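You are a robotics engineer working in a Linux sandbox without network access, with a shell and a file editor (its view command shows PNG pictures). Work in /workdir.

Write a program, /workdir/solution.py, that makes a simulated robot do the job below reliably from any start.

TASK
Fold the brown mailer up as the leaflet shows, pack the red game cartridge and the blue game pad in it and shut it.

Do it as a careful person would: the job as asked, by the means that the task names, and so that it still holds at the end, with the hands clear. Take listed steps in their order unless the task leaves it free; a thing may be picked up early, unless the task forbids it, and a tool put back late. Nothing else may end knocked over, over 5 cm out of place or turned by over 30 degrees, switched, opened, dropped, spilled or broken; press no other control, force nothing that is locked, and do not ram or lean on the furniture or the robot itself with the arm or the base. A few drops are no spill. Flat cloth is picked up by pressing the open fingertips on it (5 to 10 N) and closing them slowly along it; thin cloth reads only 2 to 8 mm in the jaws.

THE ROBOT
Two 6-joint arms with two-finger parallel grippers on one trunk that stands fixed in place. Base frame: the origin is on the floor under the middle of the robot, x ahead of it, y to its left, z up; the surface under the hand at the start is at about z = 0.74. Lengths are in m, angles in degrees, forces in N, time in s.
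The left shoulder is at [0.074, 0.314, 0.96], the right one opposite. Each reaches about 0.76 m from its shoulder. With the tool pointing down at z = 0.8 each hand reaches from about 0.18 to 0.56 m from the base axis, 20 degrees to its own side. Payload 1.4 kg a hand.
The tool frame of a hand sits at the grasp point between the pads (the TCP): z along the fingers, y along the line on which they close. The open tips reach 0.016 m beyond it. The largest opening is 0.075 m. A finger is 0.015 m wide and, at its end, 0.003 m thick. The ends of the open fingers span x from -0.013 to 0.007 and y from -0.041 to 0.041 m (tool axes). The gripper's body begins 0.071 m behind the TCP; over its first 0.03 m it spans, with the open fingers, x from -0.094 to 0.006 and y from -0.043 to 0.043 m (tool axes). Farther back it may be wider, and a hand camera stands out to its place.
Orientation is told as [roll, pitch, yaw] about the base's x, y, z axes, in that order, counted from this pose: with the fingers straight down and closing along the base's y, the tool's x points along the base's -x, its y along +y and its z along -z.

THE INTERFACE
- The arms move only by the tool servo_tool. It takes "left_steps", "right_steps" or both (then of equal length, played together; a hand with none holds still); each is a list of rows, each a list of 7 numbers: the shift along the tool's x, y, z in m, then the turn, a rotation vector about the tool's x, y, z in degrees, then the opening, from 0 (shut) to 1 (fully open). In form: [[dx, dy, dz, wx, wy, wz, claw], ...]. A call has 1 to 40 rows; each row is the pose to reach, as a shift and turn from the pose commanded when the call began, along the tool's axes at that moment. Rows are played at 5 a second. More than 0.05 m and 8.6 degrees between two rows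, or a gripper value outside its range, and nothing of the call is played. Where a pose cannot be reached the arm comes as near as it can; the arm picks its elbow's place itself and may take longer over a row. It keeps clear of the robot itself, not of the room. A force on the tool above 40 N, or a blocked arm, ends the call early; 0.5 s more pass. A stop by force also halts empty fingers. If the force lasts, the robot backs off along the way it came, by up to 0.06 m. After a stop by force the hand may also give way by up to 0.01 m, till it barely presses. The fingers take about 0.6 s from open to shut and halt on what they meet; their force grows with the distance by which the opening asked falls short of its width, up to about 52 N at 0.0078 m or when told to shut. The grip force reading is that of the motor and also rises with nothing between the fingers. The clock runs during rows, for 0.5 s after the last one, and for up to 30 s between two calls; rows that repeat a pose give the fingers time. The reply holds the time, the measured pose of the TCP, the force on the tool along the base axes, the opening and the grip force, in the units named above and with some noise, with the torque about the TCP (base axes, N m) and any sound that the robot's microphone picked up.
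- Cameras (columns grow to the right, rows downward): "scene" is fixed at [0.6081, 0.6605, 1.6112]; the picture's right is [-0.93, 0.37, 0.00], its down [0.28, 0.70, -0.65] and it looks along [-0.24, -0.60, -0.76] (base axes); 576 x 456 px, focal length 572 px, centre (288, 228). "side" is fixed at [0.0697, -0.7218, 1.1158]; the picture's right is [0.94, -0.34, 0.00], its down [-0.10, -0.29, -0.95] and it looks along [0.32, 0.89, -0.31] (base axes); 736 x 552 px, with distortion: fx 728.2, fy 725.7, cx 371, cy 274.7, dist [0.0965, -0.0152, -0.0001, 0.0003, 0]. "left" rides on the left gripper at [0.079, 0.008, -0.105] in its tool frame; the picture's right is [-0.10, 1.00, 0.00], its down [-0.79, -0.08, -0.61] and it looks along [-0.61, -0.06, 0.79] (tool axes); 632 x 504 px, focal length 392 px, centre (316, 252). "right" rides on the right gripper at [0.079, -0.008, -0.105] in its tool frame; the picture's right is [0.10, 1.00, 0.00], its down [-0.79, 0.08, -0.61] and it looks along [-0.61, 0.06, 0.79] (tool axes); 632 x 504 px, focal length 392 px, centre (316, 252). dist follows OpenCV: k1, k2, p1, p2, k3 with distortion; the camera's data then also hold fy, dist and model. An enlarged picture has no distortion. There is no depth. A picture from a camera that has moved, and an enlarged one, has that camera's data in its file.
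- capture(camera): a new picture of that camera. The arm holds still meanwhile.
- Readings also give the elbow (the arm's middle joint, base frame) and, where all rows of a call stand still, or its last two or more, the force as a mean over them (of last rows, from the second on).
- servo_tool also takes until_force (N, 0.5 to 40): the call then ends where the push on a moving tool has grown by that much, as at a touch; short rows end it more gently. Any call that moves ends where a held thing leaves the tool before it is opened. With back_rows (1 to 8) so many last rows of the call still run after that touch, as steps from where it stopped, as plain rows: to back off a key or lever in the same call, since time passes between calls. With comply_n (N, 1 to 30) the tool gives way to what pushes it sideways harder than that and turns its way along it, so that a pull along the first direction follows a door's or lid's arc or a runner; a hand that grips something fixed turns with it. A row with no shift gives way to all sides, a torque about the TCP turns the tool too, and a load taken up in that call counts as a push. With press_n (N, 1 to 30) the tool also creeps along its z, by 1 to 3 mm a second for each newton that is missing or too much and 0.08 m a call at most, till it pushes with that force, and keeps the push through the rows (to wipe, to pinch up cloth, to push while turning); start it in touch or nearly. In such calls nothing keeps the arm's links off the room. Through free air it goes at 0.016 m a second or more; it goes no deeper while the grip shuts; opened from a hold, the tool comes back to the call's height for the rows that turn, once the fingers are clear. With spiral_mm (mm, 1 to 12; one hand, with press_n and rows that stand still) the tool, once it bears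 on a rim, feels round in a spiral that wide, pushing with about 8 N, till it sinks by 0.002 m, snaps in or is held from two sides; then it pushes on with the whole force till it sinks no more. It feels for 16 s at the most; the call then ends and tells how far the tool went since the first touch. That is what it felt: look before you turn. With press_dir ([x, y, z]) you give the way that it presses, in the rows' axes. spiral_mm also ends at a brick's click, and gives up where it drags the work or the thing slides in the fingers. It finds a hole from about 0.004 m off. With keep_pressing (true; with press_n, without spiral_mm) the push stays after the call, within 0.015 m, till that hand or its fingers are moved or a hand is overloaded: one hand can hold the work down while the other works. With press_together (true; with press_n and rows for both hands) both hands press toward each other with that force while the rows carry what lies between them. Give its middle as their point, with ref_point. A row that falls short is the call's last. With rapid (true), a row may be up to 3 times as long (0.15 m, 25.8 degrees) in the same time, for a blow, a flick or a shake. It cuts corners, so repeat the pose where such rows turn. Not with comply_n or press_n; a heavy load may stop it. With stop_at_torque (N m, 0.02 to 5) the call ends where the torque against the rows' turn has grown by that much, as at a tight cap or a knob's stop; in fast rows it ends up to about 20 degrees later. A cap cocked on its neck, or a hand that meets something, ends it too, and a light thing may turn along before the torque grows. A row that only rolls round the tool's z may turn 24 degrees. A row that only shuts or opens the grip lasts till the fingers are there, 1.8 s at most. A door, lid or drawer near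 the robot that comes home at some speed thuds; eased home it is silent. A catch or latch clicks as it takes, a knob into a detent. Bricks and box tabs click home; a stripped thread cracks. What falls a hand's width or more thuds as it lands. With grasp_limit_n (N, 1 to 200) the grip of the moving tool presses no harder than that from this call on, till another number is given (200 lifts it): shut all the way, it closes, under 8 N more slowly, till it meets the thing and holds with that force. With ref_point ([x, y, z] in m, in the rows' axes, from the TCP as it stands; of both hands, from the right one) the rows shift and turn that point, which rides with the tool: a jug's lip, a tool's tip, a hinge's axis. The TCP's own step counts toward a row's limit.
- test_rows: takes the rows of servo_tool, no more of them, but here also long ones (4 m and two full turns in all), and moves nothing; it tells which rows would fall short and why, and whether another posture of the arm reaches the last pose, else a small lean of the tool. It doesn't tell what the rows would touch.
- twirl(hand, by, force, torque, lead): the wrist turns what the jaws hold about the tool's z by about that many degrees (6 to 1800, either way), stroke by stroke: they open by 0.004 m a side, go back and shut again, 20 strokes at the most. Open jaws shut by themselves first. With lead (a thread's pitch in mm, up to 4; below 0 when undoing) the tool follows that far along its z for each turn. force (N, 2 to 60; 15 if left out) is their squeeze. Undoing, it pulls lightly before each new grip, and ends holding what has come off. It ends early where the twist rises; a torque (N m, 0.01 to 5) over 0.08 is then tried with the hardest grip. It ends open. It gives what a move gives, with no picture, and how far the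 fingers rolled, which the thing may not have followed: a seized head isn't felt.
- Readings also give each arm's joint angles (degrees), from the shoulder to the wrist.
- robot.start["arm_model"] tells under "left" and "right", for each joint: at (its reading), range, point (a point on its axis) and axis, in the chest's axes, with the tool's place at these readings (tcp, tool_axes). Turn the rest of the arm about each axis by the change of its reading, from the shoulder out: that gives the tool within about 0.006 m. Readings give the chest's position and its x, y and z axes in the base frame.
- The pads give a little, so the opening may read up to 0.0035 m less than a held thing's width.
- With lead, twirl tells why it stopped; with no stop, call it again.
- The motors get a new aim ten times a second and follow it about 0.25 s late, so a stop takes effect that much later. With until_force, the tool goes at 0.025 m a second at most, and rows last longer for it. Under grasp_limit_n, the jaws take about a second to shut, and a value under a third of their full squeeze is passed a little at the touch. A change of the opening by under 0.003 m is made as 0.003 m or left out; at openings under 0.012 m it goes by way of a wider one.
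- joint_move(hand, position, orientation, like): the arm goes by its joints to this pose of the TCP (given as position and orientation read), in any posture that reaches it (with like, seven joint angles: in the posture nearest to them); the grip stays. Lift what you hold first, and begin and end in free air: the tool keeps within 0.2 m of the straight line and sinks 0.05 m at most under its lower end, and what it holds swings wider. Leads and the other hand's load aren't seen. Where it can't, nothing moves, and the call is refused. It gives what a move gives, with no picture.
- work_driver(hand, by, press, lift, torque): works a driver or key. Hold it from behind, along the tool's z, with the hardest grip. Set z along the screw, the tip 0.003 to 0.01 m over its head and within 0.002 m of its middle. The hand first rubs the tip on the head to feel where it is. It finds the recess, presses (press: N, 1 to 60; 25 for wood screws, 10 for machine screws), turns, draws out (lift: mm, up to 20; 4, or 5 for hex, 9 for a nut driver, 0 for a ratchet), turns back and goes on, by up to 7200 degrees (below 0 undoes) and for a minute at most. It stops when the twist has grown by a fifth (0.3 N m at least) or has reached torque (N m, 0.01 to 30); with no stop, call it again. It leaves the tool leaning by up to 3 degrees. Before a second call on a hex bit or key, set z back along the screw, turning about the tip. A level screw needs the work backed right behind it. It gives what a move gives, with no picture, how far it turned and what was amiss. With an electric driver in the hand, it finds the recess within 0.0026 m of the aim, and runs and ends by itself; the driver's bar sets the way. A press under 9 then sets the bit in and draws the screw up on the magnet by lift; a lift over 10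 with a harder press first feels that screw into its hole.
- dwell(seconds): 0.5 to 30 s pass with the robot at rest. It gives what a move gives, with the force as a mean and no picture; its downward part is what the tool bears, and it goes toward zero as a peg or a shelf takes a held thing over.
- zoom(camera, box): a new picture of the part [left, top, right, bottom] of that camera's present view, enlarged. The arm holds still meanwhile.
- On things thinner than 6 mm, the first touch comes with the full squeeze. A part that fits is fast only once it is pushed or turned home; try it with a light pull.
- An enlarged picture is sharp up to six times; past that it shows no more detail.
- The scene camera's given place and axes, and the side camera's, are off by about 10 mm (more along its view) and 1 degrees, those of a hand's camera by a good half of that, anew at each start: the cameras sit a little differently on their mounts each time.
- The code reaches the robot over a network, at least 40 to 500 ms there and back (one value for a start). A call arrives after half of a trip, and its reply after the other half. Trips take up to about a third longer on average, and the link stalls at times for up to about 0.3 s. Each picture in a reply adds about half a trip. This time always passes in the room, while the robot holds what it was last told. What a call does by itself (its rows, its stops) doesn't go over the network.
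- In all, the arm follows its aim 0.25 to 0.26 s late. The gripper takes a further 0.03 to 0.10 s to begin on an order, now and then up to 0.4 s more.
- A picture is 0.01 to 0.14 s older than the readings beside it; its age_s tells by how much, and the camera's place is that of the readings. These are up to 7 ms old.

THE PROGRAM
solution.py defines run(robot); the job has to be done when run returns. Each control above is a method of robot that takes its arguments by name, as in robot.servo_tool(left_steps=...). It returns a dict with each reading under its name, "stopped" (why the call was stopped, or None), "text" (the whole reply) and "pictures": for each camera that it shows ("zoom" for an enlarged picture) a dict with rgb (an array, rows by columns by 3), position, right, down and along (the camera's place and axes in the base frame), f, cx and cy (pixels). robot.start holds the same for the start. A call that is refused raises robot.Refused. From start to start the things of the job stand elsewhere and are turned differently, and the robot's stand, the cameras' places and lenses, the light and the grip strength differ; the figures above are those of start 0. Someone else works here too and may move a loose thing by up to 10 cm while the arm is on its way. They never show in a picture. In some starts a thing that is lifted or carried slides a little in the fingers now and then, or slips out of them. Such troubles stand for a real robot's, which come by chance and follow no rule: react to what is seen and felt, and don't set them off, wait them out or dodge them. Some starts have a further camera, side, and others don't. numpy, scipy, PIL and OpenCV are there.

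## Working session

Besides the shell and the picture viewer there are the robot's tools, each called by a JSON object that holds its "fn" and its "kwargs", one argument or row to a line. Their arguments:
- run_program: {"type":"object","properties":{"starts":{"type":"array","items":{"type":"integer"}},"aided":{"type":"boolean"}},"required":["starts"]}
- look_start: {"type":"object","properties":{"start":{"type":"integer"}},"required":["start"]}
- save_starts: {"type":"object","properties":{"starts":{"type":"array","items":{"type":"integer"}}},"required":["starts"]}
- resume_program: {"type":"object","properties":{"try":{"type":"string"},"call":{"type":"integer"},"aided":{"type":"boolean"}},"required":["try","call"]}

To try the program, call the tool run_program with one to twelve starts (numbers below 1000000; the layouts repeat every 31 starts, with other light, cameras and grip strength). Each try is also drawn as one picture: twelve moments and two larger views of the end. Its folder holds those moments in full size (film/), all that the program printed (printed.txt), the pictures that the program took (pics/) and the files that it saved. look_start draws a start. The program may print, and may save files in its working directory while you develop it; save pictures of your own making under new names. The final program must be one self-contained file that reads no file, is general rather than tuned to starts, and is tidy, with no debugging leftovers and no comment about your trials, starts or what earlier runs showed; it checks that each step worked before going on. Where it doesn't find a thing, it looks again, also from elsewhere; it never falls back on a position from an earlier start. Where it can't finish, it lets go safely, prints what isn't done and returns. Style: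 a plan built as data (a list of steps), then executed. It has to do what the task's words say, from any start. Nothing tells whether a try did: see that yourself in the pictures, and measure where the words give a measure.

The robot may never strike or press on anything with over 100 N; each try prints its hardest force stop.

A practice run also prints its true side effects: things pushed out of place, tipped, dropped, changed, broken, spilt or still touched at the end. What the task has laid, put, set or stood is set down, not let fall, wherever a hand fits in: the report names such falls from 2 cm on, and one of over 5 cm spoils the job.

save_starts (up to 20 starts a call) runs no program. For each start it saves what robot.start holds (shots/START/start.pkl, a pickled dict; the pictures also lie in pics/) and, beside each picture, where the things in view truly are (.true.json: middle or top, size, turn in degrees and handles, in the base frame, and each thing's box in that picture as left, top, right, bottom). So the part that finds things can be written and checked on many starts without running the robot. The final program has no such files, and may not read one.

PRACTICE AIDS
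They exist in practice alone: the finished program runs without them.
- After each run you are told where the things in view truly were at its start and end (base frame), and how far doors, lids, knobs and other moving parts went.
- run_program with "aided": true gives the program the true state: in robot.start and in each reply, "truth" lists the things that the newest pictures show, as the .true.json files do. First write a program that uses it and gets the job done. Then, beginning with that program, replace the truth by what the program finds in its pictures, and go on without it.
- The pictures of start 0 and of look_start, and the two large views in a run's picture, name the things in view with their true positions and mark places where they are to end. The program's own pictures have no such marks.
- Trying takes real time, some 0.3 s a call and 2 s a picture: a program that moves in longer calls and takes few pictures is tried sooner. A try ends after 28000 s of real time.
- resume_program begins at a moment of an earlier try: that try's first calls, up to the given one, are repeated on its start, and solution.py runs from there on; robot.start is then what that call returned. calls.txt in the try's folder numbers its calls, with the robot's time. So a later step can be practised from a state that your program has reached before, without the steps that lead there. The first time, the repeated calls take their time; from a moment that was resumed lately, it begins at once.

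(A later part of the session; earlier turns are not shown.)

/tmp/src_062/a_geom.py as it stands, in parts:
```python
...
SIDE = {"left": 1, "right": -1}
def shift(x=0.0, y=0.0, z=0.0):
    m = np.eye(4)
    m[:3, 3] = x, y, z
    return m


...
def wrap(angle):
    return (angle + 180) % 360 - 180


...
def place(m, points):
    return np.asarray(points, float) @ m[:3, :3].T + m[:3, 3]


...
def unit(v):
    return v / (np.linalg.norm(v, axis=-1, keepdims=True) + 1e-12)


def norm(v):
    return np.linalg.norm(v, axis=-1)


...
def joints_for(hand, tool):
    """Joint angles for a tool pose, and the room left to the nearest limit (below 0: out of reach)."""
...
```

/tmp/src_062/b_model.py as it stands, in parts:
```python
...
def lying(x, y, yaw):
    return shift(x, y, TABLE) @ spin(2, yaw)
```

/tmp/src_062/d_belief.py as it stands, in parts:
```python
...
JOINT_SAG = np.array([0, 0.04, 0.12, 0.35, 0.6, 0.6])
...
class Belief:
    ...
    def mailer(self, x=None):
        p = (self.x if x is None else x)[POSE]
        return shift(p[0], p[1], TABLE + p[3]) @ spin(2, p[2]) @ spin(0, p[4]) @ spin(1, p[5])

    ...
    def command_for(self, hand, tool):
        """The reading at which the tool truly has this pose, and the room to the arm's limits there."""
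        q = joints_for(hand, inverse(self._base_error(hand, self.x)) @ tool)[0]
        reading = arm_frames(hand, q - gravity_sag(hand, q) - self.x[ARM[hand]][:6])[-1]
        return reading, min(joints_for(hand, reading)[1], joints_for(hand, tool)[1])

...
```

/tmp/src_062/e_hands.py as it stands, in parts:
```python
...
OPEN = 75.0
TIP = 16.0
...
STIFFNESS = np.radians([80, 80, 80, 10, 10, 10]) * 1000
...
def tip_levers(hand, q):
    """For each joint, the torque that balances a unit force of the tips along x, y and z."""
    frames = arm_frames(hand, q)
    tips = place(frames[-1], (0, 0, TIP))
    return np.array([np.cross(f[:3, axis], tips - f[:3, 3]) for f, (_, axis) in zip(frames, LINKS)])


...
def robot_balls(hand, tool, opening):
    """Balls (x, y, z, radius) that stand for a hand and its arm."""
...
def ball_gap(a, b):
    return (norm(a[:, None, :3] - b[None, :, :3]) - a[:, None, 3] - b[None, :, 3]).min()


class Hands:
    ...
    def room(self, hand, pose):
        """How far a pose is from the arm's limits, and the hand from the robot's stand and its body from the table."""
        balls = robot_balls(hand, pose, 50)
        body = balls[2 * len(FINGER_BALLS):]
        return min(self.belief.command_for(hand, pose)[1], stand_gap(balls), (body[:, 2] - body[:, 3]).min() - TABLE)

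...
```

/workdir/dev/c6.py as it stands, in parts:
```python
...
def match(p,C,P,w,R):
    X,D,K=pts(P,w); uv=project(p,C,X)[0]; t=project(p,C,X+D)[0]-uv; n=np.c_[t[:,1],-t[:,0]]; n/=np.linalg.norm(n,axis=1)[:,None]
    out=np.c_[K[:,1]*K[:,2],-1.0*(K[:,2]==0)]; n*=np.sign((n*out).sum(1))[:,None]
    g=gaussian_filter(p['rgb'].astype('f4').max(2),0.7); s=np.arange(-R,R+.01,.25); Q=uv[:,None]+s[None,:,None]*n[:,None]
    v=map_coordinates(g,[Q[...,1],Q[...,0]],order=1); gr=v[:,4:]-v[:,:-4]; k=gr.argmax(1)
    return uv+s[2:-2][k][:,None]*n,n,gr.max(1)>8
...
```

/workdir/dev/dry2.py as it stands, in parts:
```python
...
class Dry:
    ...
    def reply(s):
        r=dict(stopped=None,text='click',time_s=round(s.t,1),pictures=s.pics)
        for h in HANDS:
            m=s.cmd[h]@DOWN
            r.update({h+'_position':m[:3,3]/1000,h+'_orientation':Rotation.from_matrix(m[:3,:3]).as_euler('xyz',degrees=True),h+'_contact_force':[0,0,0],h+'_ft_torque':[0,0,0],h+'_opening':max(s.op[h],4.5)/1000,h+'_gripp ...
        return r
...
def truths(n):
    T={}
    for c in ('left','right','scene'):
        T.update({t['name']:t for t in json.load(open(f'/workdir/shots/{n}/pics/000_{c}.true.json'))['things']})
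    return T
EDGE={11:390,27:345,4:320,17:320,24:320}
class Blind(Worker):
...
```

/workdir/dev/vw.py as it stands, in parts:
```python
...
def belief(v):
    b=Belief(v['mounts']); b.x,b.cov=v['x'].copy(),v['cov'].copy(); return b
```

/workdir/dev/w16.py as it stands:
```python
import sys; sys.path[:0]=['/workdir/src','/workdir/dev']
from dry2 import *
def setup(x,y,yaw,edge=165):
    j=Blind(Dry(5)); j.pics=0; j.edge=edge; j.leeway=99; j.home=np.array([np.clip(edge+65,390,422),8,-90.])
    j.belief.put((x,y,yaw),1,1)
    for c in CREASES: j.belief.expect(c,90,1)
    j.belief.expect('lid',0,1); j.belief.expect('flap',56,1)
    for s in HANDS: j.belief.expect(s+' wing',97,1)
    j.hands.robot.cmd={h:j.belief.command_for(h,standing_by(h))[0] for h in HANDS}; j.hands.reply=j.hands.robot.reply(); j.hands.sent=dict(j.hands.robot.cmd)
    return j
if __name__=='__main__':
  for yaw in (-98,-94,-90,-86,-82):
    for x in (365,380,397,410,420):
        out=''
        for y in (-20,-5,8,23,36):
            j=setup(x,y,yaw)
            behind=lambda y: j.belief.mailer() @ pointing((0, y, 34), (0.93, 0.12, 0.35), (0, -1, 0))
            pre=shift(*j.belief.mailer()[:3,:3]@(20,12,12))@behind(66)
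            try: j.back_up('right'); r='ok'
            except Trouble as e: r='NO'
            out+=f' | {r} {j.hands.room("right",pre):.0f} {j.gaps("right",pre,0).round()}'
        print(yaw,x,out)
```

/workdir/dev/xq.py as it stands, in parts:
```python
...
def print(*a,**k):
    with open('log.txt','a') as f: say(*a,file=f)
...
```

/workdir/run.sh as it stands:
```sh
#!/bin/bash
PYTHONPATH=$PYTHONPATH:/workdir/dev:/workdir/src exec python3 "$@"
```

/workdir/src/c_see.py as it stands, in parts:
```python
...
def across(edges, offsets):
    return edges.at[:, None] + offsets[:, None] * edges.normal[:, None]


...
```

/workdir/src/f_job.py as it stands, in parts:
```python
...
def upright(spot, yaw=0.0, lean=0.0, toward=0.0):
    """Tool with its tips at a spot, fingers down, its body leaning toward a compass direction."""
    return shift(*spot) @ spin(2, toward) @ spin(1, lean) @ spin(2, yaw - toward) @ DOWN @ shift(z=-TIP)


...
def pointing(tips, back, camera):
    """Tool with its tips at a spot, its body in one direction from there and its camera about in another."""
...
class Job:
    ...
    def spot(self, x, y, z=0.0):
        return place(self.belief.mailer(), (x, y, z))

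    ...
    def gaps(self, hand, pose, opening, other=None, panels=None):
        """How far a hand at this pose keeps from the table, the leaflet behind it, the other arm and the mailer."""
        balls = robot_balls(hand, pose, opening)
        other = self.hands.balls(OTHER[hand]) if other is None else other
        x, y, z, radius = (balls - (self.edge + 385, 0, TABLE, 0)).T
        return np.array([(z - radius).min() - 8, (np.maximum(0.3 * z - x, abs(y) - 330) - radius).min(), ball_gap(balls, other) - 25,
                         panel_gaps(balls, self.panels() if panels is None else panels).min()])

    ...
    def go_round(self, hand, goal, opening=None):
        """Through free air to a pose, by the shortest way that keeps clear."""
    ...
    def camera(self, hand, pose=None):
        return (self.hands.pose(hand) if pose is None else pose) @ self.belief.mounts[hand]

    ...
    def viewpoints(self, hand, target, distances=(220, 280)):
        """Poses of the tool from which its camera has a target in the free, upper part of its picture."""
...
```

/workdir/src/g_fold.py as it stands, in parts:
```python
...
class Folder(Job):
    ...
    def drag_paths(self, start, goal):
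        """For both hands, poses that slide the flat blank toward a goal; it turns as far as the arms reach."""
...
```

```bash
cd /workdir && grep -A60 "^== 2" runs/071_start161/log.txt | cut -c1-210 | head -64
```

```text
== 2 clear the pad away ck54 t=96 cpu=7 [ 382. -158.  -97.]  
  call55 None gap520 
      l tip[299.4 331.4 910.5] z[   0.3   -0.3 -100. ] F[0.7, -0.6, 0.4] q[ -6.2   4.4   0.  112.3  64.4  89.8  -6.8] stand81 body247 lf276
      r tip[ 532.9 -272.4  770.7] z[  0.3  41.9 -90.8] F[-1.2, 0.3, 1.0] q[ -1.5  61.4   0.   56.8  63.9  65.4 -60.8] stand210 body95 lf27
  call56 None gap229 
      l tip[319.7 -45.2 768.5] z[ 16.4 -44.1 -88.3] F[-0.3, -0.2, -0.1] q[ 44.2  33.9   0.  113.9   7.5  78.   46.1] stand24 body82 lf225
      r tip[ 533.1 -272.3  770.8] z[  0.3  41.9 -90.8] F[-0.4, -0.1, 0.1] q[ -1.5  61.4   0.   56.8  63.9  65.4 -60.8] stand210 body95 lf26
  call57 None gap227 
      l tip[321.6 -46.7 767.3] z[ 16.2 -44.2 -88.2] F[-1.3, 0.6, -0.3] q[ 44.1  34.5   0.  113.3   7.5  77.8  46.2] stand26 body81 lf222
      r tip[ 533.  -272.2  770.7] z[  0.3  41.9 -90.8] F[-0.4, -0.6, 0.8] q[ -1.5  61.4   0.   56.8  63.9  65.4 -60.8] stand210 body95 lf27
  see#58 l q0.97 d[ 0.6 -0.2 -0.2] e[5.7 0.8 0.1]
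  call59 None gap227 
      l tip[319.6 -42.8 743.8] z[ 15.9 -42.8 -88.9] F[-0.9, 1.1, 6.1] q[ 44.1  37.7   0.  114.2   4.2  78.1  46.2] stand24 body59 lf217
      r tip[ 531.5 -271.2  746.2] z[  0.2  41.2 -91.1] F[1.7, -0.8, 5.9] q[ -1.1  63.    0.   59.4  59.7  65.8 -60.6] stand213 body71 lf21
  call60 None gap234 
      l tip[459.7  84.8 741.6] z[ 15.7 -42.6 -89.1] F[-1.8, 1.3, 7.9] q[18.4 47.9  0.  93.8 21.7 68.7 21.9] stand164 body56 lf76
      r tip[ 287.  -174.9  746.3] z[  8.5  34.3 -93.6] F[2.4, -4.8, 12.3] q[ 23.1  17.3   0.  143.2   8.7  73.7 -34.2] stand44 body76 lf274
  #60 drag [array([ 1.3, -3.3]), array([-21.8,  18.1])] [array([ 1.4, -0.3, -6.3]), array([ -3.4,   7.5, -14.9])] goal [360.   0. 180.] op0.0 | x 352 y -28 yaw -166
   TEXT 61 ['stopped in row 5 (right hand): the force on the tool passed its limit at 40 N (the readings are from after the stop); the commanded pose is now the measured one']
  call61 stopped in row 5 (right hand): the force on the tool passed its limit at 40 N (the readings are from after the stop); the commanded pose is now the measured one gap217 
      l tip[463.6  83.6 744.4] z[ 16.5 -42.4 -89.1] F[-0.4, -1.0, 0.0] q[18.5 47.9  0.  93.  22.1 69.  22. ] stand167 body59 lf74
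      r tip[ 258.2 -150.8  745.1] z[  5.5  36.6 -92.9] F[0.3, -0.9, 0.1] q[ 29.6  15.8   0.  146.5   6.   73.1 -27.9] stand19 body74 lf300
lay the blank across: stopped in row 5 (right hand): the force on the tool passed its limit at 40 N (the readings are from after the stop)
  call65 None gap217 
      l tip[463.7  83.9 744.1] z[ 16.5 -42.2 -89.1] F[-0.3, 0.0, 0.1] q[18.5 47.9  0.  93.  22.1 69.1 22. ] stand167 body59 lf74
      r tip[ 258.1 -150.6  745.1] z[  5.3  36.6 -92.9] F[0.0, 0.2, 0.2] q[ 29.6  15.8   0.  146.5   6.   73.1 -27.9] stand19 body73 lf300
  call66 None gap243 
      l tip[454.2 109.8 792.3] z[ 16.9 -40.9 -89.7] F[1.4, -0.1, -0.1] q[15.8 39.   0.  96.  29.1 69.1 19.1] stand160 body108 lf98
      r tip[ 258.1 -150.6  745.1] z[  5.3  36.6 -92.9] F[0.3, 0.1, 0.0] q[ 29.6  15.8   0.  146.5   6.   73.1 -27.9] stand19 body73 lf300
  call67 None gap242 
      l tip[454.3 109.2 792.1] z[ 16.9 -41.  -89.6] F[0.1, -0.9, -0.5] q[15.9 39.   0.  96.  29.  69.1 19.1] stand160 body108 lf98
      r tip[ 258.1 -150.6  745.1] z[  5.3  36.6 -92.9] F[0.0, -1.9, -0.2] q[ 29.6  15.8   0.  146.5   6.   73.1 -27.9] stand19 body73 lf300
  call68 None gap395 
      l tip[301.7 327.2 907.7] z[   0.4   -0.3 -100. ] F[0.8, -0.1, -0.3] q[ -5.3   4.8   0.  112.5  63.8  89.5  -5.9] stand81 body245 lf273
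      r tip[ 258.1 -150.6  745.1] z[  5.3  36.6 -92.9] F[0.7, 1.3, 0.1] q[ 29.6  15.8   0.  146.5   6.   73.1 -27.9] stand19 body73 lf300
  call69 None gap395 
      l tip[301.7 327.1 907.7] z[   0.4   -0.3 -100. ] F[0.1, 0.1, -0.1] q[ -5.3   4.8   0.  112.5  63.8  89.5  -5.9] stand81 body245 lf273
      r tip[ 258.3 -151.1  744.5] z[  5.1  36.4 -93. ] F[-0.8, -0.2, 1.6] q[ 29.5  16.    0.  146.4   6.   73.1 -28. ] stand20 body73 lf299
  call70 None gap401 
      l tip[301.6 327.1 907.7] z[   0.4   -0.3 -100. ] F[-0.3, -0.7, 0.1] q[ -5.3   4.8   0.  112.5  63.8  89.5  -5.9] stand81 body245 lf273
      r tip[ 254.3 -172.6  799.1] z[  5.2  35.8 -93.2] F[-0.6, 0.0, -0.9] q[ 25.6   1.6   0.  144.5  23.6  72.6 -31.9] stand25 body128 lf319
  call71 None gap402 
      l tip[301.6 327.1 907.7] z[   0.4   -0.3 -100. ] F[0.8, 0.1, -0.3] q[ -5.3   4.8   0.  112.5  63.8  89.5  -5.9] stand81 body245 lf273
      r tip[ 254.3 -173.   798.9] z[  5.4  35.7 -93.3] F[0.1, 0.6, -0.5] q[ 25.5   1.6   0.  144.5  23.5  72.6 -32. ] stand24 body128 lf319
  call72 None gap534 
      l tip[301.6 327.2 907.7] z[   0.4   -0.3 -100. ] F[-0.2, 0.4, 0.2] q[ -5.3   4.8   0.  112.5  63.8  89.5  -5.9] stand81 body245 lf273
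      r tip[ 297.5 -330.5  908.1] z[   0.1    0.3 -100. ] F[0.2, -0.9, 0.1] q[ -6.    4.4   0.  113.4  64.   90.1  -5.8] stand79 body245 lf277
  call73 None gap534 
      l tip[301.6 327.2 907.7] z[   0.4   -0.3 -100. ] F[0.5, 0.1, 0.1] q[ -5.3   4.8   0.  112.5  63.8  89.5  -5.9] stand81 body245 lf273
      r tip[ 297.7 -330.5  908. ] z[   0.1    0.1 -100. ] F[-0.6, -0.1, -0.2] q[ -6.    4.4   0.  113.4  63.9  90.1  -5.8] stand79 body245 lf277
  call74 None gap54 
      l tip[ 377.4 -150.   828.8] z[ 33.5  -3.8 -94.1] F[1.4, -0.9, -0.2] q[ 64.9  58.9   0.   52.6  58.6 106.4 -94.1] stand79 body130 lf246
      r tip[ 297.7 -330.6  908.2] z[   0.2    0.1 -100. ] F[-0.3, 0.2, 0.3] q[ -6.    4.4   0.  113.4  63.9  90.1  -5.8] stand78 body245 lf277
  see#75 l q0.02 d[0. 0. 0.] e[  39.7 -139.2   74.1]
  call76 None gap54 
      l tip[ 377.3 -150.1  828.5] z[ 33.5  -3.8 -94.1] F[-0.8, 0.2, 0.1] q[ 64.9  58.9   0.   52.6  58.6 106.4 -94. ] stand79 body130 lf246
      r tip[ 297.8 -330.6  908.3] z[   0.2    0.1 -100. ] F[0.0, -0.5, 0.1] q[ -6.    4.4   0.  113.4  63.9  90.1  -5.8] stand79 body245 lf277
  call77 None gap107 
      l tip[375.1 -98.5 871.8] z[ 31.7 -22.1 -92.2] F[0.6, -0.1, -0.7] q[ 59.9  38.1   0.   79.1  42.7  99.1 -72.3] stand109 body187 lf261
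      r tip[ 297.8 -330.6  908.3] z[   0.2    0.1 -100. ] F[-0.1, -0.2, -0.1] q[ -6.    4.4   0.  113.4  63.9  90.1  -5.8] stand79 body245 lf277
  see#78 l q0.1 d[0. 0. 0.] e[  39.7 -139.2   74.1]
```

```bash
cd /workdir && for s in 160 170; do grep -A80 "^== 2" runs/071_start$s/log.txt | cut -c1-200 | grep -B6 -A1 "drag" | head -30; echo; done
```

```text
  call61 None gap147 
      l tip[317.7  66.4 744.2] z[ -0.1 -41.9 -90.8] F[0.6, -0.2, 7.9] q[ 31.8  31.3   0.  121.2  16.1  71.6 -22.2] stand85 body69 lf182
      r tip[ 408.6 -175.8  743.1] z[ -1.3  41.  -91.2] F[1.5, 0.0, 5.6] q[ 15.4  38.3   0.  105.8  25.6  64.1 -44.6] stand178 body68 lf90
  call62 None gap153 
      l tip[470.    8.8 743.8] z[ -0.8 -40.4 -91.5] F[-1.6, 1.6, 5.7] q[ 27.6  61.5   0.   62.6  46.6  71.2 -26.4] stand214 body69 lf28
      r tip[ 281.2 -164.1  746.3] z[  5.7  38.4 -92.2] F[3.2, -3.6, 12.4] q[ 26.2  16.4   0.  142.9   2.8  68.6 -32.3] stand42 body74 lf226
  #62 drag [array([ 2.6, -8.9]), array([-20.9,   8. ])] [array([ 1.8, -2. , -6.6]), array([ -2.5,   5. , -12.4])] goal [360.   0. 180.] op0.0 | x 351 y 9 yaw -159
  call63 None gap160 
      l tip[478.   -2.3 743.9] z[  1.1 -40.8 -91.3] F[-1.3, 1.6, 4.0] q[ 28.4  63.5   0.   58.7  47.2  71.7 -25.9] stand213 body69 lf23
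      r tip[ 265.6 -150.4  747.3] z[  7.6  39.9 -91.4] F[3.6, -1.1, 9.5] q[ 30.5  13.8   0.  147.   -1.7  69.4 -28.2] stand24 body75 lf245
  #63 drag [array([-5.8,  2.4]), array([-5.7, -6.2])] [array([ 1.2, -1.7, -6.1]), array([ -3.1,   4.2, -11.8])] goal [360.   0. 180.] op0.0 | x 356 y 14 yaw -166
  call64 None gap161 
      l tip[477.7  -2.8 744. ] z[  2.6 -41.8 -90.8] F[0.0, 0.6, 5.6] q[ 28.4  62.    0.   61.7  44.4  71.7 -25.8] stand214 body69 lf26
      r tip[ 264.  -150.1  747.3] z[  8.   41.6 -90.6] F[3.4, -1.5, 11.4] q[ 30.2  13.3   0.  148.1  -3.   68.5 -28.8] stand23 body74 lf248
  #64 drag [array([-6.1,  3.3]), array([-4.5, -7. ])] [array([ 0.6, -1.3, -5.5]), array([-3.5,  1.8, -8.1])] goal [360.   0. 180.] op0.0 | yaw -167
  call65 None gap170 
--
  call81 None gap232 
      l tip[436.9  92.7 743. ] z[ 15.8 -43.3 -88.7] F[-0.5, 1.1, 6.3] q[ 15.4  44.1   0.  101.7  19.5  70.5  22.4] stand142 body57 lf48
      r tip[ 288.2 -174.5  746. ] z[ -0.   41.9 -90.8] F[-0.8, -0.1, 8.7] q[ 21.4  19.1   0.  139.3   7.9  64.5 -37.8] stand56 body70 lf212
  call82 None gap227 
      l tip[458.7  82.8 742.8] z[ 15.  -43.2 -88.9] F[-2.0, 2.6, 6.0] q[15.7 48.3  0.  93.3 24.  70.5 22.6] stand164 body57 lf26
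      r tip[ 277.9 -162.5  746.7] z[  4.4  38.9 -92. ] F[2.6, -4.2, 9.9] q[ 26.5  16.3   0.  142.9   3.3  68.1 -32.4] stand40 body74 lf228
  #82 drag [array([ 3.1, -3. ]), array([-13.3,   7.9])] [array([ 2. , -1.9, -6.6]), array([ -1.7,   5.6, -12.8])] goal [360.   0. 180.] op0.0 | x 366 y 16 yaw -173
  call83 None gap219 

  call77 None gap250 
      l tip[488.6 219.9 745.5] z[ -0.4 -41.9 -90.8] F[-0.6, 0.5, 6.0] q[  5.7  52.3   0.   79.8  40.8  64.9 -57. ] stand215 body70 lf80
      r tip[453.7 -86.8 741. ] z[ 15.7  42.5 -89.2] F[-0.2, -0.2, 5.8] q[16.3 47.1  0.  95.2 18.9 67.4 23.4] stand158 body56 lf100
  call78 None gap225 
      l tip[283.5 160.7 746.4] z[  6.  -39.5 -91.7] F[3.2, 1.8, 9.9] q[ 24.5  17.6   0.  142.4   2.   69.8 -36.7] stand44 body74 lf294
      r tip[465.4 -83.8 741.3] z[ 17.   42.6 -88.8] F[0.1, -1.4, 3.7] q[16.2 48.6  0.  92.3 19.5 67.5 23.5] stand169 body56 lf90
  #78 drag [array([-21.4,  -4.9]), array([-5.6,  2.5])] [array([ -2.5,  -4. , -10.7]), array([ 0.9,  2.1, -5.5])] goal [360.   0. 360.] op0.0 | x 390 y 12 yaw -10
  call79 None gap222 
      l tip[270.6 157.9 744.7] z[  9.  -38.3 -91.9] F[4.5, 4.1, 7.7] q[ 27.4  15.4   0.  146.7  -2.2  71.9 -34. ] stand28 body73 lf310
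      r tip[464.9 -82.7 741.6] z[ 18.7  42.1 -88.7] F[0.8, -1.8, 4.6] q[16.6 47.9  0.  93.5 18.  68.2 24. ] stand166 body56 lf92
  #79 drag [array([-9.3, -2.2]), array([-5.6,  1.4])] [array([-4.1, -4.1, -8.1]), array([ 0.4,  2.3, -5.2])] goal [360.   0. 360.] op0.0 | x 389 yaw -9
  call80 None gap218 
      l tip[267.4 155.8 744.6] z[  9.2 -38.4 -91.9] F[4.9, 3.4, 8.1] q[ 28.2  15.1   0.  147.4  -2.9  72.1 -33.1] stand24 body73 lf314
      r tip[464.5 -80.3 741.7] z[ 20.4  42.3 -88.3] F[1.8, -1.0, 4.8] q[17.  47.1  0.  95.1 16.  68.6 24.4] stand164 body56 lf94
  #80 drag [array([-6.1, -0.1]), array([-5.6, -1. ])] [array([-4.2, -4.2, -8.1]), array([-0.4,  1.8, -4.5])] goal [360.   0. 360.] op0.0 | y 15
  call81 None gap216 
--
  call91 None gap232 
      l tip[301.7 188.1 746.2] z[ -0.1 -41.9 -90.8] F[0.5, -0.2, 7.6] q[ 15.7  21.5   0.  136.4  10.6  65.5 -46.3] stand69 body71 lf268
      r tip[455.5 -76.7 740.8] z[ 15.   42.  -89.5] F[-0.7, -0.3, 6.8] q[17.6 48.4  0.  92.6 20.3 67.8 24.7] stand161 body56 lf98
  call92 None gap227 
      l tip[280.2 163.8 746.3] z[  5.  -38.8 -92. ] F[2.8, 3.6, 9.2] q[ 24.2  17.3   0.  142.8   3.   69.9 -36.8] stand41 body74 lf295
      r tip[460.7 -84.5 740.4] z[ 16.2  41.6 -89.5] F[-1.3, 1.1, 4.6] q[16.6 48.4  0.  92.6 20.1 68.  24. ] stand165 body56 lf93
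  #92 drag [array([-15.7,  -8.8]), array([-1.3,  2.9])] [array([ -1.7,  -5.5, -12.5]), array([ 0.9, -0. , -5.6])] goal [360.   0. 360.] op0.0 | x 382 y 5 yaw -4
  call93 None gap220 
      l tip[268.4 154.  746.3] z[  6.6 -38.8 -91.9] F[1.6, 3.8, 11.1] q[ 27.7  15.5   0.  145.6  -0.3  71.1 -33.1] stand28 body74 lf309
      r tip[461.5 -84.3 740.6] z[ 16.5  41.4 -89.5] F[-1.3, -0.7, 7.2] q[16.6 48.4  0.  92.6 20.  68.2 24. ] stand165 body56 lf93
  #93 drag [array([-4.1,  1.2]), array([-2.3,  2.6])] [array([ -2.2,  -5.7, -12.4]), array([ 0.9,  0.6, -6. ])] goal [360.   0. 360.] op0.0 | x 379 y 0 yaw -2
  #93 drag [array([-4.1,  1.2]), array([-2.3,  2.6])] [array([ -2.2,  -5.7, -12.4]), array([ 0.9,  0.6, -6. ])] goal [360.   0. 360.] op0.0 | 
  call94 None gap220 
```

```bash
cd /workdir && python3 - <<'E'
import re,glob,numpy as np
for f in sorted(glob.glob('runs/0[5-7]*/log.txt')):
    last=None; out=[]
    for l in open(f):
        m=re.match(r'\s+#(\d+) drag (.*) goal',l)
        if m:
            n=int(m[1])
            if last is None or n>last+1:
                v=[np.array(eval('['+a+']')) for a in re.findall(r'array\(\[(.*?)\]',m[2])]
                out.append(' '.join(f'lag{np.hypot(*v[k]):.0f} N{-v[2+k][2]:.0f} mu{np.hypot(*v[2+k][:2])/-v[2+k][2]:.2f}' for k in (0,1)))
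            last=n
    if out and f[5:8] in('059','062','071'): print(f[5:17],' | '.join(out))
E
```

```text
059_start103 lag5 N6 mu0.34 lag23 N6 mu0.50 | lag2 N7 mu0.41 lag14 N10 mu0.46
059_start112 lag12 N5 mu0.56 lag8 N8 mu0.48 | lag7 N5 mu0.46 lag9 N11 mu0.44
059_start113 lag11 N7 mu0.38 lag9 N10 mu0.39 | lag7 N7 mu0.47 lag13 N10 mu0.54 | lag7 N5 mu0.58 lag11 N12 mu0.48
059_start83/ lag14 N4 mu0.61 lag8 N6 mu0.40
059_start84/ lag7 N6 mu0.44 lag22 N7 mu0.53 | lag6 N7 mu0.55 lag21 N10 mu0.49
059_start86/ lag21 N6 mu0.48 lag4 N6 mu0.27 | lag8 N4 mu0.24 lag3 N6 mu0.38
059_start87/ lag28 N2 mu2.16 lag5 N6 mu0.30 | lag21 N8 mu0.56 lag8 N7 mu0.55
059_start88/ lag5 N6 mu0.28 lag21 N5 mu0.62 | lag6 N7 mu0.52 lag16 N8 mu0.44
059_start90/ lag7 N7 mu0.25 lag25 N14 mu0.64 | lag2 N6 mu0.31 lag20 N11 mu0.59
059_start91/ lag19 N7 mu0.40 lag13 N8 mu0.59 | lag12 N11 mu0.44 lag8 N7 mu0.48
059_start96/ lag17 N8 mu0.66 lag5 N4 mu0.54 | lag11 N14 mu0.43 lag12 N5 mu0.55
059_start98/ lag10 N7 mu0.42 lag21 N13 mu0.46 | lag8 N8 mu0.50 lag16 N13 mu0.44
062_start114 lag16 N5 mu0.61 lag10 N6 mu0.44
062_start117 lag9 N5 mu0.59 lag4 N6 mu0.24
062_start120 lag2 N6 mu0.34 lag9 N4 mu0.63
062_start124 lag39 N11 mu0.85 lag9 N7 mu0.47 | lag17 N12 mu0.52 lag2 N6 mu0.37
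062_start125 lag19 N8 mu0.49 lag4 N6 mu0.45
062_start126 lag19 N5 mu0.66 lag7 N6 mu0.21 | lag15 N5 mu0.54 lag7 N7 mu0.41 | lag13 N4 mu0.74 lag1 N6 mu0.35 | lag7 N5 mu0.38 lag11 N8 mu0.49
062_start128 lag31 N8 mu0.71 lag10 N7 mu0.31 | lag5 N5 mu0.46 lag16 N8 mu0.58
062_start135 lag13 N6 mu0.48 lag5 N6 mu0.35 | lag6 N5 mu0.42 lag15 N8 mu0.61
062_start141 lag30 N10 mu0.66 lag1 N6 mu0.08 | lag11 N5 mu0.47 lag14 N7 mu0.51
062_start143 lag10 N5 mu0.44 lag9 N9 mu0.48
062_start144 lag7 N7 mu0.47 lag12 N10 mu0.44 | lag6 N6 mu0.41 lag8 N11 mu0.49
071_start160 lag9 N7 mu0.41 lag22 N12 mu0.45 | lag4 N7 mu0.42 lag15 N13 mu0.46
071_start161 lag4 N6 mu0.23 lag28 N15 mu0.55 | lag4 N6 mu0.36 lag23 N15 mu0.50
071_start170 lag22 N11 mu0.44 lag6 N6 mu0.42 | lag18 N12 mu0.46 lag3 N6 mu0.16
```

```bash
cd /workdir && cat > dev/w18.py <<'E'
import sys; sys.path[:0]=['/workdir/src','/workdir/dev']
from w16 import *
def gain(hand,path):
    out=[]
    for a,b in zip(path,path[1:]):
        L=tip_levers(hand,joints_for(hand,b)[0]); C=L.T*(1/STIFFNESS+JOINT_SAG/1000)@L
        d=unit(place(b,(0,0,TIP))-place(a,(0,0,TIP)))
        out.append(-(C[2]@d)/C[2,2])
    return np.array(out)
if __name__=='__main__':
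  for start,goal in (((382,-158,-97),(360,0,-180)),((294,-28,-103),(360,0,-180)),((458,41,-47),(360,0,0)),((480,-96,96),(360,0,180))):
    j=setup(*start); paths,end=j.drag_paths(np.array(start,float),np.array(goal,float)); print(start,end)
    for hand,path in paths.items():
        tips=[place(p,(0,0,TIP)) for p in path]; print(hand,tips[0],tips[-1],gain(hand,path))
        res=[]
        for yaw in (0,-30,-60,-90,30,60):
            for lean in (0,10,18,28,40):
                for toward in (70,90,110,135,160,180):
                    pp=[upright(t,yaw*SIDE[hand],lean,toward*SIDE[hand]) for t in tips]
                    if all(j.hands.room(hand, off @ pose) > 4 for pose in pp[::3] for off in (shift(-20, 0, -12), shift(z=25))):
                        res.append((round(gain(hand,pp).max(),2),yaw,lean,toward))
                    if not lean: break
        print('    ',len(res),[tuple(map(float,r)) for r in sorted(res)[:8]], [(float(r[0]),*r[1:]) for r in res if r[1:] in ((0,28,110),(0,28,135),(-60,28,90),(0,40,135),(0,10,110))])
E
./run.sh dev/w18.py
```

```text
(382, -158, -97) [ 360.    0. -180.]
left [317.  -47.3 742.8] [462.   78.  742.8] [ 0.5  0.3  0.2  0.  -0.1 -0.2 -0.3 -0.4 -0.5]
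     102 [(-0.03, -90.0, 10.0, 180.0), (-0.03, -90.0, 18.0, 180.0), (-0.01, -90.0, 0.0, 70.0), (0.01, -60.0, 28.0, 180.0), (0.02, -60.0, 18.0, 180.0), (0.03, -60.0, 10.0, 180.0), (0.05, -90.0, 10.0, 160.0), (0.06, -60.0, 0.0, 70.0)] [(0.48, 0, 10, 110), (0.5, -60, 28, 90)]
right [ 524.4 -270.2  742.8] [ 266.  -155.   742.8] [ 0.5  0.5  0.5  0.5  0.5  0.4  0.2  0.1 -0.2]
     28 [(0.26, -60.0, 18.0, 70.0), (0.26, 60.0, 18.0, 70.0), (0.32, -90.0, 28.0, 70.0), (0.36, 60.0, 28.0, 90.0), (0.38, 60.0, 10.0, 70.0), (0.4, -60.0, 40.0, 90.0), (0.43, -60.0, 10.0, 70.0), (0.44, 60.0, 18.0, 90.0)] [(0.51, -60, 28, 90)]
(294, -28, -103) [ 360.    0. -180.]
left [319.2  81.1 742.8] [472.    0.  742.8] [-0.8 -0.9 -0.9 -0.9 -0.9 -0.8 -0.8 -0.8 -0.7]
     93 [(-0.96, 60.0, 28.0, 180.0), (-0.95, -90.0, 28.0, 110.0), (-0.95, -60.0, 28.0, 135.0), (-0.95, 60.0, 18.0, 160.0), (-0.95, 60.0, 28.0, 160.0), (-0.94, -90.0, 28.0, 135.0), (-0.94, 60.0, 18.0, 180.0), (-0.93, -90.0, 40.0, 110.0)] [(-0.61, 0, 10, 110), (-0.76, -60, 28, 90)]
right [ 423.9 -154.5  742.8] [ 266.  -155.   742.8] [ 0.9  1.   1.   0.9  0.9  0.7  0.5  0.2 -0.1]
     34 [(0.29, -30.0, 40.0, 70.0), (0.37, -60.0, 40.0, 70.0), (0.42, 30.0, 28.0, 70.0), (0.46, -60.0, 28.0, 70.0), (0.49, -60.0, 18.0, 70.0), (0.51, -60.0, 10.0, 70.0), (0.51, 60.0, 28.0, 70.0), (0.55, -60.0, 0.0, 70.0)] [(0.96, -60, 28, 90)]
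(458, 41, -47) [360.   0.   0.]
left [507.3 215.5 742.8] [266.  155.  742.8] [0.6 0.6 0.6 0.6 0.6 0.6 0.5 0.5 0.4]
     32 [(0.03, 30.0, 28.0, 70.0), (0.11, -60.0, 28.0, 70.0), (0.14, -90.0, 40.0, 70.0), (0.14, 60.0, 28.0, 70.0), (0.24, 60.0, 18.0, 70.0), (0.28, -60.0, 18.0, 70.0), (0.35, -90.0, 28.0, 70.0), (0.35, 60.0, 28.0, 90.0)] [(0.57, -60, 28, 90)]
right [470.5 -86.8 742.8] [462.  -78.  742.8] [ 0.4  0.4  0.4  0.1 -0.2 -0.2 -0.1 -0.1 -0.1]
     145 [(0.11, -30.0, 0.0, 70.0), (0.14, -60.0, 10.0, 70.0), (0.17, -60.0, 10.0, 90.0), (0.17, 0.0, 0.0, 70.0), (0.22, -30.0, 10.0, 70.0), (0.22, -30.0, 10.0, 135.0), (0.23, -60.0, 0.0, 70.0), (0.24, -90.0, 10.0, 70.0)] [(0.33, 0, 10, 110), (0.41, 0, 28, 110), (0.35, 0, 28, 135), (0.3, 0, 40, 135), (0.39, -60, 28, 90)]
(480, -96, 96) [360.    0.  146.4]
left [468.3  15.4 742.8] [266.7  62.  742.8] [0.7 0.8 0.8 0.9 0.9 0.9 0.9 0.9 0.9]
     35 [(0.25, -30.0, 40.0, 70.0), (0.3, -30.0, 28.0, 70.0), (0.34, -60.0, 40.0, 70.0), (0.35, 30.0, 28.0, 70.0), (0.43, -60.0, 28.0, 70.0), (0.45, 60.0, 28.0, 70.0), (0.47, -60.0, 10.0, 70.0), (0.48, -60.0, 18.0, 70.0)] [(0.93, -60, 28, 90)]
right [ 335.7 -205.7  742.8] [ 352.5 -181.1  742.8] [ 1.1  1.1 -0.  -1.1 -1.1 -1.1 -1.1 -1.1 -1.1]
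     120 [(0.17, -30.0, 0.0, 70.0), (0.19, -60.0, 0.0, 70.0), (0.36, -30.0, 10.0, 70.0), (0.36, 0.0, 0.0, 70.0), (0.43, -90.0, 0.0, 70.0), (0.43, -60.0, 10.0, 70.0), (0.45, -30.0, 18.0, 70.0), (0.49, 0.0, 10.0, 70.0)] [(0.94, 0, 10, 110), (1.13, 0, 28, 110), (1.11, -60, 28, 90)]
```

```bash
cd /workdir && cat > dev/w19.py <<'E'
import sys; sys.path[:0]=['/workdir/src','/workdir/dev']
from w16 import *
j=setup(360,0,0)
def g(pose):
    L=tip_levers('left',joints_for('left',pose)[0]); C=L.T*(1/STIFFNESS+JOINT_SAG/1000)@L
    return -C[2,:2]/C[2,2],1/C[2,2]
for st in ((0,28,110),(0,28,135),(-60,25,90),(-60,18,70),(-60,10,70),(-60,10,90),(-60,0,0),(-90,10,90),(-90,0,0),(-30,10,70),(0,10,110),(0,40,135),(0,40,160),(0,52,150),(0,60,165)):
    s=''
    for t in ((266,155),(266,60),(320,80),(400,150),(462,78),(520,220)):
        p=upright((*t,742.8),*st); room=min(j.hands.room('left',off@p) for off in (shift(-20,0,-12),shift(z=25)))
        G,k=g(p); s+=f' | {G} {k:.1f} r{room:3.0f}'
    print(str(st).ljust(14),s)
E
./run.sh dev/w19.py
```

```text
(0, 28, 110)    | [-1.   1.2] 0.0 r-20 | [-0.8  1.2] 0.0 r-20 | [-0.8  1. ] 0.0 r  4 | [-0.8  0.7] 0.0 r 45 | [-0.6  0.6] 0.0 r 45 | [-0.6  0.4] 0.0 r 45
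(0, 28, 135)    | [-1.5  1.2] 0.0 r-20 | [-1.   1.3] 0.0 r-20 | [-1.1  1.1] 0.0 r-15 | [-1.2  0.7] 0.0 r 42 | [-0.9  0.6] 0.0 r 49 | [-0.9  0.3] 0.0 r 49
(-60, 25, 90)   | [-1.   1.3] 0.0 r 14 | [-0.8  1.3] 0.0 r 14 | [-0.8  1. ] 0.0 r 47 | [-0.7  0.6] 0.0 r 55 | [-0.6  0.5] 0.0 r 48 | [-0.5  0.3] 0.0 r 32
(-60, 18, 70)   | [-0.3  0.9] 0.0 r 27 | [-0.3  1. ] 0.0 r 27 | [-0.4  0.7] 0.0 r 55 | [-0.3  0.4] 0.0 r 44 | [-0.3  0.4] 0.0 r 30 | [-0.3  0.2] 0.0 r 17
(-60, 10, 70)   | [-0.4  0.6] 0.0 r 21 | [-0.3  0.7] 0.0 r 21 | [-0.4  0.5] 0.0 r 52 | [-0.4  0.3] 0.0 r 45 | [-0.4  0.3] 0.0 r 29 | [-0.4  0.1] 0.0 r 22
(-60, 10, 90)   | [-0.9  0.8] 0.0 r 14 | [-0.6  0.9] 0.0 r 14 | [-0.6  0.7] 0.0 r 57 | [-0.7  0.3] 0.0 r 50 | [-0.5  0.3] 0.0 r 36 | [-0.5  0.1] 0.0 r 30
(-60, 0, 0)     | [-0.4 -0.1] 0.0 r 14 | [-0.3  0.2] 0.0 r 14 | [-0.4  0.1] 0.0 r 48 | [-0.5  0. ] 0.0 r 44 | [-0.4  0.1] 0.0 r 26 | [-0.5 -0.1] 0.0 r 26
(-90, 10, 90)   | [-1.4  0.8] 0.0 r 29 | [-0.9  0.9] 0.0 r 29 | [-0.9  0.7] 0.0 r 54 | [-1.   0.3] 0.0 r 53 | [-0.7  0.3] 0.0 r 39 | [-0.7  0.1] 0.0 r 35
(-90, 0, 0)     | [-0.8 -0. ] 0.0 r 29 | [-0.5  0.2] 0.0 r 29 | [-0.6  0.2] 0.0 r 49 | [-0.7  0. ] 0.0 r 46 | [-0.5  0.1] 0.0 r 30 | [-0.6 -0.1] 0.0 r 31
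(-30, 10, 70)   | [-0.1  0.7] 0.0 r-10 | [-0.2  0.8] 0.0 r-10 | [-0.2  0.6] 0.0 r 44 | [-0.2  0.3] 0.0 r 43 | [-0.2  0.3] 0.0 r 27 | [-0.2  0.1] 0.0 r 15
(0, 10, 110)    | [-0.7  1.2] 0.0 r-20 | [-0.6  1.2] 0.0 r-20 | [-0.6  0.9] 0.0 r 17 | [-0.6  0.6] 0.0 r 54 | [-0.5  0.5] 0.0 r 40 | [-0.5  0.2] 0.0 r 32
(0, 40, 135)    | [-1.3  0.9] 0.0 r-20 | [-0.9  1.1] 0.0 r-20 | [-1.   0.9] 0.0 r-20 | [-1.1  0.6] 0.0 r 32 | [-0.9  0.5] 0.0 r 35 | [-0.9  0.3] 0.0 r 35
(0, 40, 160)    | [-1.3  1. ] 0.0 r-29 | [-1.   1.1] 0.0 r-29 | [-1.1  0.9] 0.0 r-20 | [-1.2  0.5] 0.0 r 24 | [-1.   0.5] 0.0 r 24 | [-1.1  0.2] 0.0 r 24
(0, 52, 150)    | [-0.9  0.6] 0.0 r-60 | [-0.7  0.9] 0.0 r-53 | [-0.8  0.7] 0.0 r-20 | [-1.   0.4] 0.0 r -3 | [-0.8  0.4] 0.0 r -3 | [-0.9  0.2] 0.0 r -3
(0, 60, 165)    | [-0.7  0.6] 0.0 r-60 | [-0.6  0.8] 0.0 r-56 | [-0.7  0.6] 0.0 r-55 | [-0.8  0.4] 0.0 r-32 | [-0.7  0.4] 0.0 r-32 | [-0.8  0.1] 0.0 r-32
```

```bash
cd /workdir && cat > dev/w20.py <<'E'
import sys; sys.path[:0]=['/workdir/src','/workdir/dev']
from w16 import *
def g(hand,pose):
    L=tip_levers(hand,joints_for(hand,pose)[0]); C=L.T*(1/STIFFNESS+JOINT_SAG/1000)@L
    return norm(C[2,:2]/C[2,2])
def mk(ST):
    def ride_on(self, hand, tab, way):
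        if min(place(lying(*pose), tab)[0] for pose in way) < self.edge + 5:
            return None
        for yaw, lean, toward in ST:
            path = [upright(place(lying(*pose), tab), yaw * SIDE[hand], lean, toward * SIDE[hand]) for pose in way]
            if all(self.hands.room(hand, off @ pose) > 4 for pose in path[::3] for off in (shift(-20, 0, -12), shift(z=25))):
                self.used[id(path)]=(yaw,lean,toward); self.keep.append(path); return path
    return ride_on
FAR=((0, 40, 135), (0, 40, 160), (0, 52, 150), (0, 60, 165))
OPTS={'old':((0, 28, 110), (0, 28, 135), (-60, 25, 90))+FAR,'up':((0, 28, 110), (0, 28, 135), (-60, 5, 70))+FAR,'first':((-60, 10, 70),(0, 28, 110), (0, 28, 135))+FAR}
for n in range(int(sys.argv[1]),31,4):
    t=truths(n)['brown mailer']; s=f'{n:2d}'
    for name,ST in OPTS.items():
        Blind.ride_on=mk(ST); j=setup(t['centre'][0]*1000,t['centre'][1]*1000,t['yaw'],EDGE.get(n,165)); j.used={}; j.keep=[]; home=j.across(); s+=f'\n   {name:6}'
        start=j.belief.x[:3].copy(); goal=np.r_[home[:2],start[2]+wrap(home[2]-start[2])]
        for k in range(5):
            try: paths,end=j.drag_paths(start,goal)
            except Trouble: s+=' NO'; break
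            gap=min(ball_gap(robot_balls('left',a,0),robot_balls('right',b,0)) for a,b in zip(*paths.values()))
            s+=f' [gap{gap:.0f} '+' '.join(f'{j.used[id(p)][1]}:{max(g(h,q) for q in p):.1f}' for h,p in paths.items())+']'
            start=end
            if abs(end[2]-goal[2])<4: break
    print(s,flush=True)
E
for k in 0 1 2 3; do ./run.sh dev/w20.py $k > /tmp/w20_$k.txt 2>&1 & done; wait; cat /tmp/w20_?.txt | paste - - - - | sed 's/\t */ /g' | sort -n | cut -c1-260
```

```text
 0 old    [gap150 25:1.7 28:1.2] up     [gap114 5:0.6 5:0.6] first  [gap130 10:0.7 10:0.8]
 1 old    [gap221 25:1.7 28:0.9] up     [gap187 5:0.5 28:0.9] first  [gap134 10:0.7 10:0.5]
 2 old    [gap192 40:1.4 28:0.9] [gap221 25:1.7 28:1.0] up     [gap192 40:1.4 28:0.9] [gap187 5:0.5 28:1.0] first  [gap120 40:1.4 10:0.5] [gap131 10:0.7 10:0.5]
 3 old    [gap221 28:0.9 25:1.6] up     [gap187 28:0.9 5:0.6] first  [gap140 10:0.5 10:0.8]
 4 old    [gap279 28:1.3 28:1.2] [gap208 28:0.8 28:1.0] up     [gap279 28:1.3 28:1.2] [gap208 28:0.8 28:1.0] first  [gap130 10:0.6 10:0.6] [gap138 28:0.8 10:0.5]
 5 old    [gap145 25:1.3 25:1.7] up     [gap152 5:0.5 28:1.1] [gap187 28:1.0 5:0.5] first  [gap84 10:0.7 10:0.5] [gap134 10:0.5 10:0.7]
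 6 old    [gap192 25:1.1 25:1.7] up     [gap114 5:0.5 5:0.6] first  [gap131 10:0.6 10:0.7]
 7 old    [gap183 25:1.5 28:1.2] [gap221 25:1.6 28:1.1] up     [gap221 28:1.1 28:1.0] [gap114 5:0.6 5:0.5] first  [gap84 10:0.8 10:0.5] [gap132 10:0.8 10:0.5]
 8 old    [gap221 25:1.7 28:1.0] up     [gap120 5:0.6 28:1.0] first  [gap83 10:0.8 10:0.5]
 9 old    [gap221 28:0.9 25:1.7] up     [gap187 28:0.9 5:0.5] first  [gap193 28:0.9 10:0.7]
10 old    [gap221 28:1.2 25:1.7] up     [gap187 28:1.2 5:0.5] first  [gap131 10:0.5 10:0.7]
11 old    [gap299 28:1.0 28:0.9] [gap181 28:0.9 28:0.9] up     [gap299 28:1.0 28:0.9] [gap181 28:0.9 28:0.9] first  [gap130 10:0.5 10:0.5] [gap181 28:0.9 28:0.9]
12 old    [gap221 25:1.7 28:1.0] up     [gap187 5:0.5 28:1.0] first  [gap130 10:0.7 10:0.5]
13 old    [gap150 25:1.6 28:1.0] up     [gap215 28:1.5 28:0.9] [gap187 5:0.5 28:1.0] first  [gap215 28:1.5 28:0.9] [gap132 10:0.7 10:0.5]
14 old    [gap221 28:1.1 25:1.6] up     [gap187 28:1.1 5:0.6] first  [gap130 10:0.6 10:0.8]
15 old    [gap221 25:1.7 28:0.9] up     [gap187 5:0.5 28:0.9] first  [gap130 10:0.7 10:0.4]
16 old    [gap221 25:1.6 28:0.9] up     [gap187 5:0.6 28:0.9] first  [gap149 10:0.8 10:0.5]
17 old    [gap151 28:1.0 28:1.0] up     [gap151 28:1.0 28:1.0] first  [gap74 28:1.0 10:0.5]
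18 old    [gap191 25:1.3 25:1.7] up     [gap67 5:0.5 5:0.6] first  [gap83 10:0.7 10:0.8]
19 old    [gap221 28:0.9 25:1.6] up     [gap187 28:0.9 5:0.6] first  [gap149 10:0.4 10:0.8]
20 old    [gap192 25:1.7 25:1.6] up     [gap114 5:0.5 5:0.6] first  [gap130 10:0.6 10:0.8]
21 old    [gap221 25:1.6 28:0.9] up     [gap187 5:0.6 28:0.9] first  [gap193 10:0.8 28:0.9]
22 old    [gap150 28:1.3 25:1.6] up     [gap120 28:1.3 5:0.6] first  [gap83 10:0.6 10:0.8]
23 old    [gap221 28:0.9 25:1.7] up     [gap187 28:0.9 5:0.5] first  [gap130 10:0.5 10:0.7]
24 old    [gap216 40:1.0 28:0.8] up     [gap216 40:1.0 28:0.8] first  [gap132 40:1.0 10:0.4]
25 old    [gap192 25:1.7 25:1.3] up     [gap66 5:0.6 5:0.5] first  [gap83 10:0.8 10:0.6]
26 old    [gap150 28:0.9 25:1.6] up     [gap258 28:1.0 28:1.6] [gap187 28:1.0 5:0.5] first  [gap191 10:0.5 28:1.6] [gap136 10:0.5 10:0.7]
27 old    [gap195 28:0.8 28:1.0] up     [gap195 28:0.8 28:1.0] first  [gap195 28:0.8 28:1.0]
28 old    [gap150 28:1.0 25:1.6] up     [gap120 28:1.0 5:0.6] first  [gap83 10:0.5 10:0.8]
29 old    [gap191 25:1.7 25:1.6] up     [gap114 5:0.5 5:0.5] first  [gap130 10:0.7 10:0.5]
30 old    [gap192 25:1.6 25:1.5] up     [gap114 5:0.6 5:0.6] first  [gap131 10:0.8 10:0.6]
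```

```bash
cd /workdir && cat > dev/w21.py <<'E'
import sys; sys.path[:0]=['/workdir/src','/workdir/dev']
from w16 import *
def put(j,hand,pose,grip):
    r=j.hands.robot; r.cmd[hand]=j.belief.command_for(hand,pose)[0]; r.op[hand]=grip; j.hands.reply=r.reply(); j.hands.sent=dict(r.cmd); j.hands.grip[hand]=grip
j=setup(397,23,-86)
behind=lambda y: j.belief.mailer() @ pointing((0, y, 34), (0.93, 0.12, 0.35), (0, -1, 0))
pre=shift(*j.belief.mailer()[:3,:3]@(20,12,12))@behind(66)
target=j.spot(0,0,1.4); bad=n=0; t0=time.process_time()
for pose in j.viewpoints('right',target):
    if j.gaps('right',pose,OPEN).min()>25:
        n+=1
        for a,b,ga,gb in ((pose,pre,OPEN,0),(pre,pose,0,OPEN)):
            put(j,'right',a,ga)
            try: j.go_round('right',b,gb)
            except Trouble as e: bad+=1; print(ga,j.camera('right',pose)[:3,3],e)
print(n,bad,time.process_time()-t0)
E
./run.sh dev/w21.py
```

```text
75.0 [194.9 -26.6 928.8] no free way for the right hand
0 [194.9 -26.6 928.8] no free way for the right hand
5 2 39.248925762000006
```

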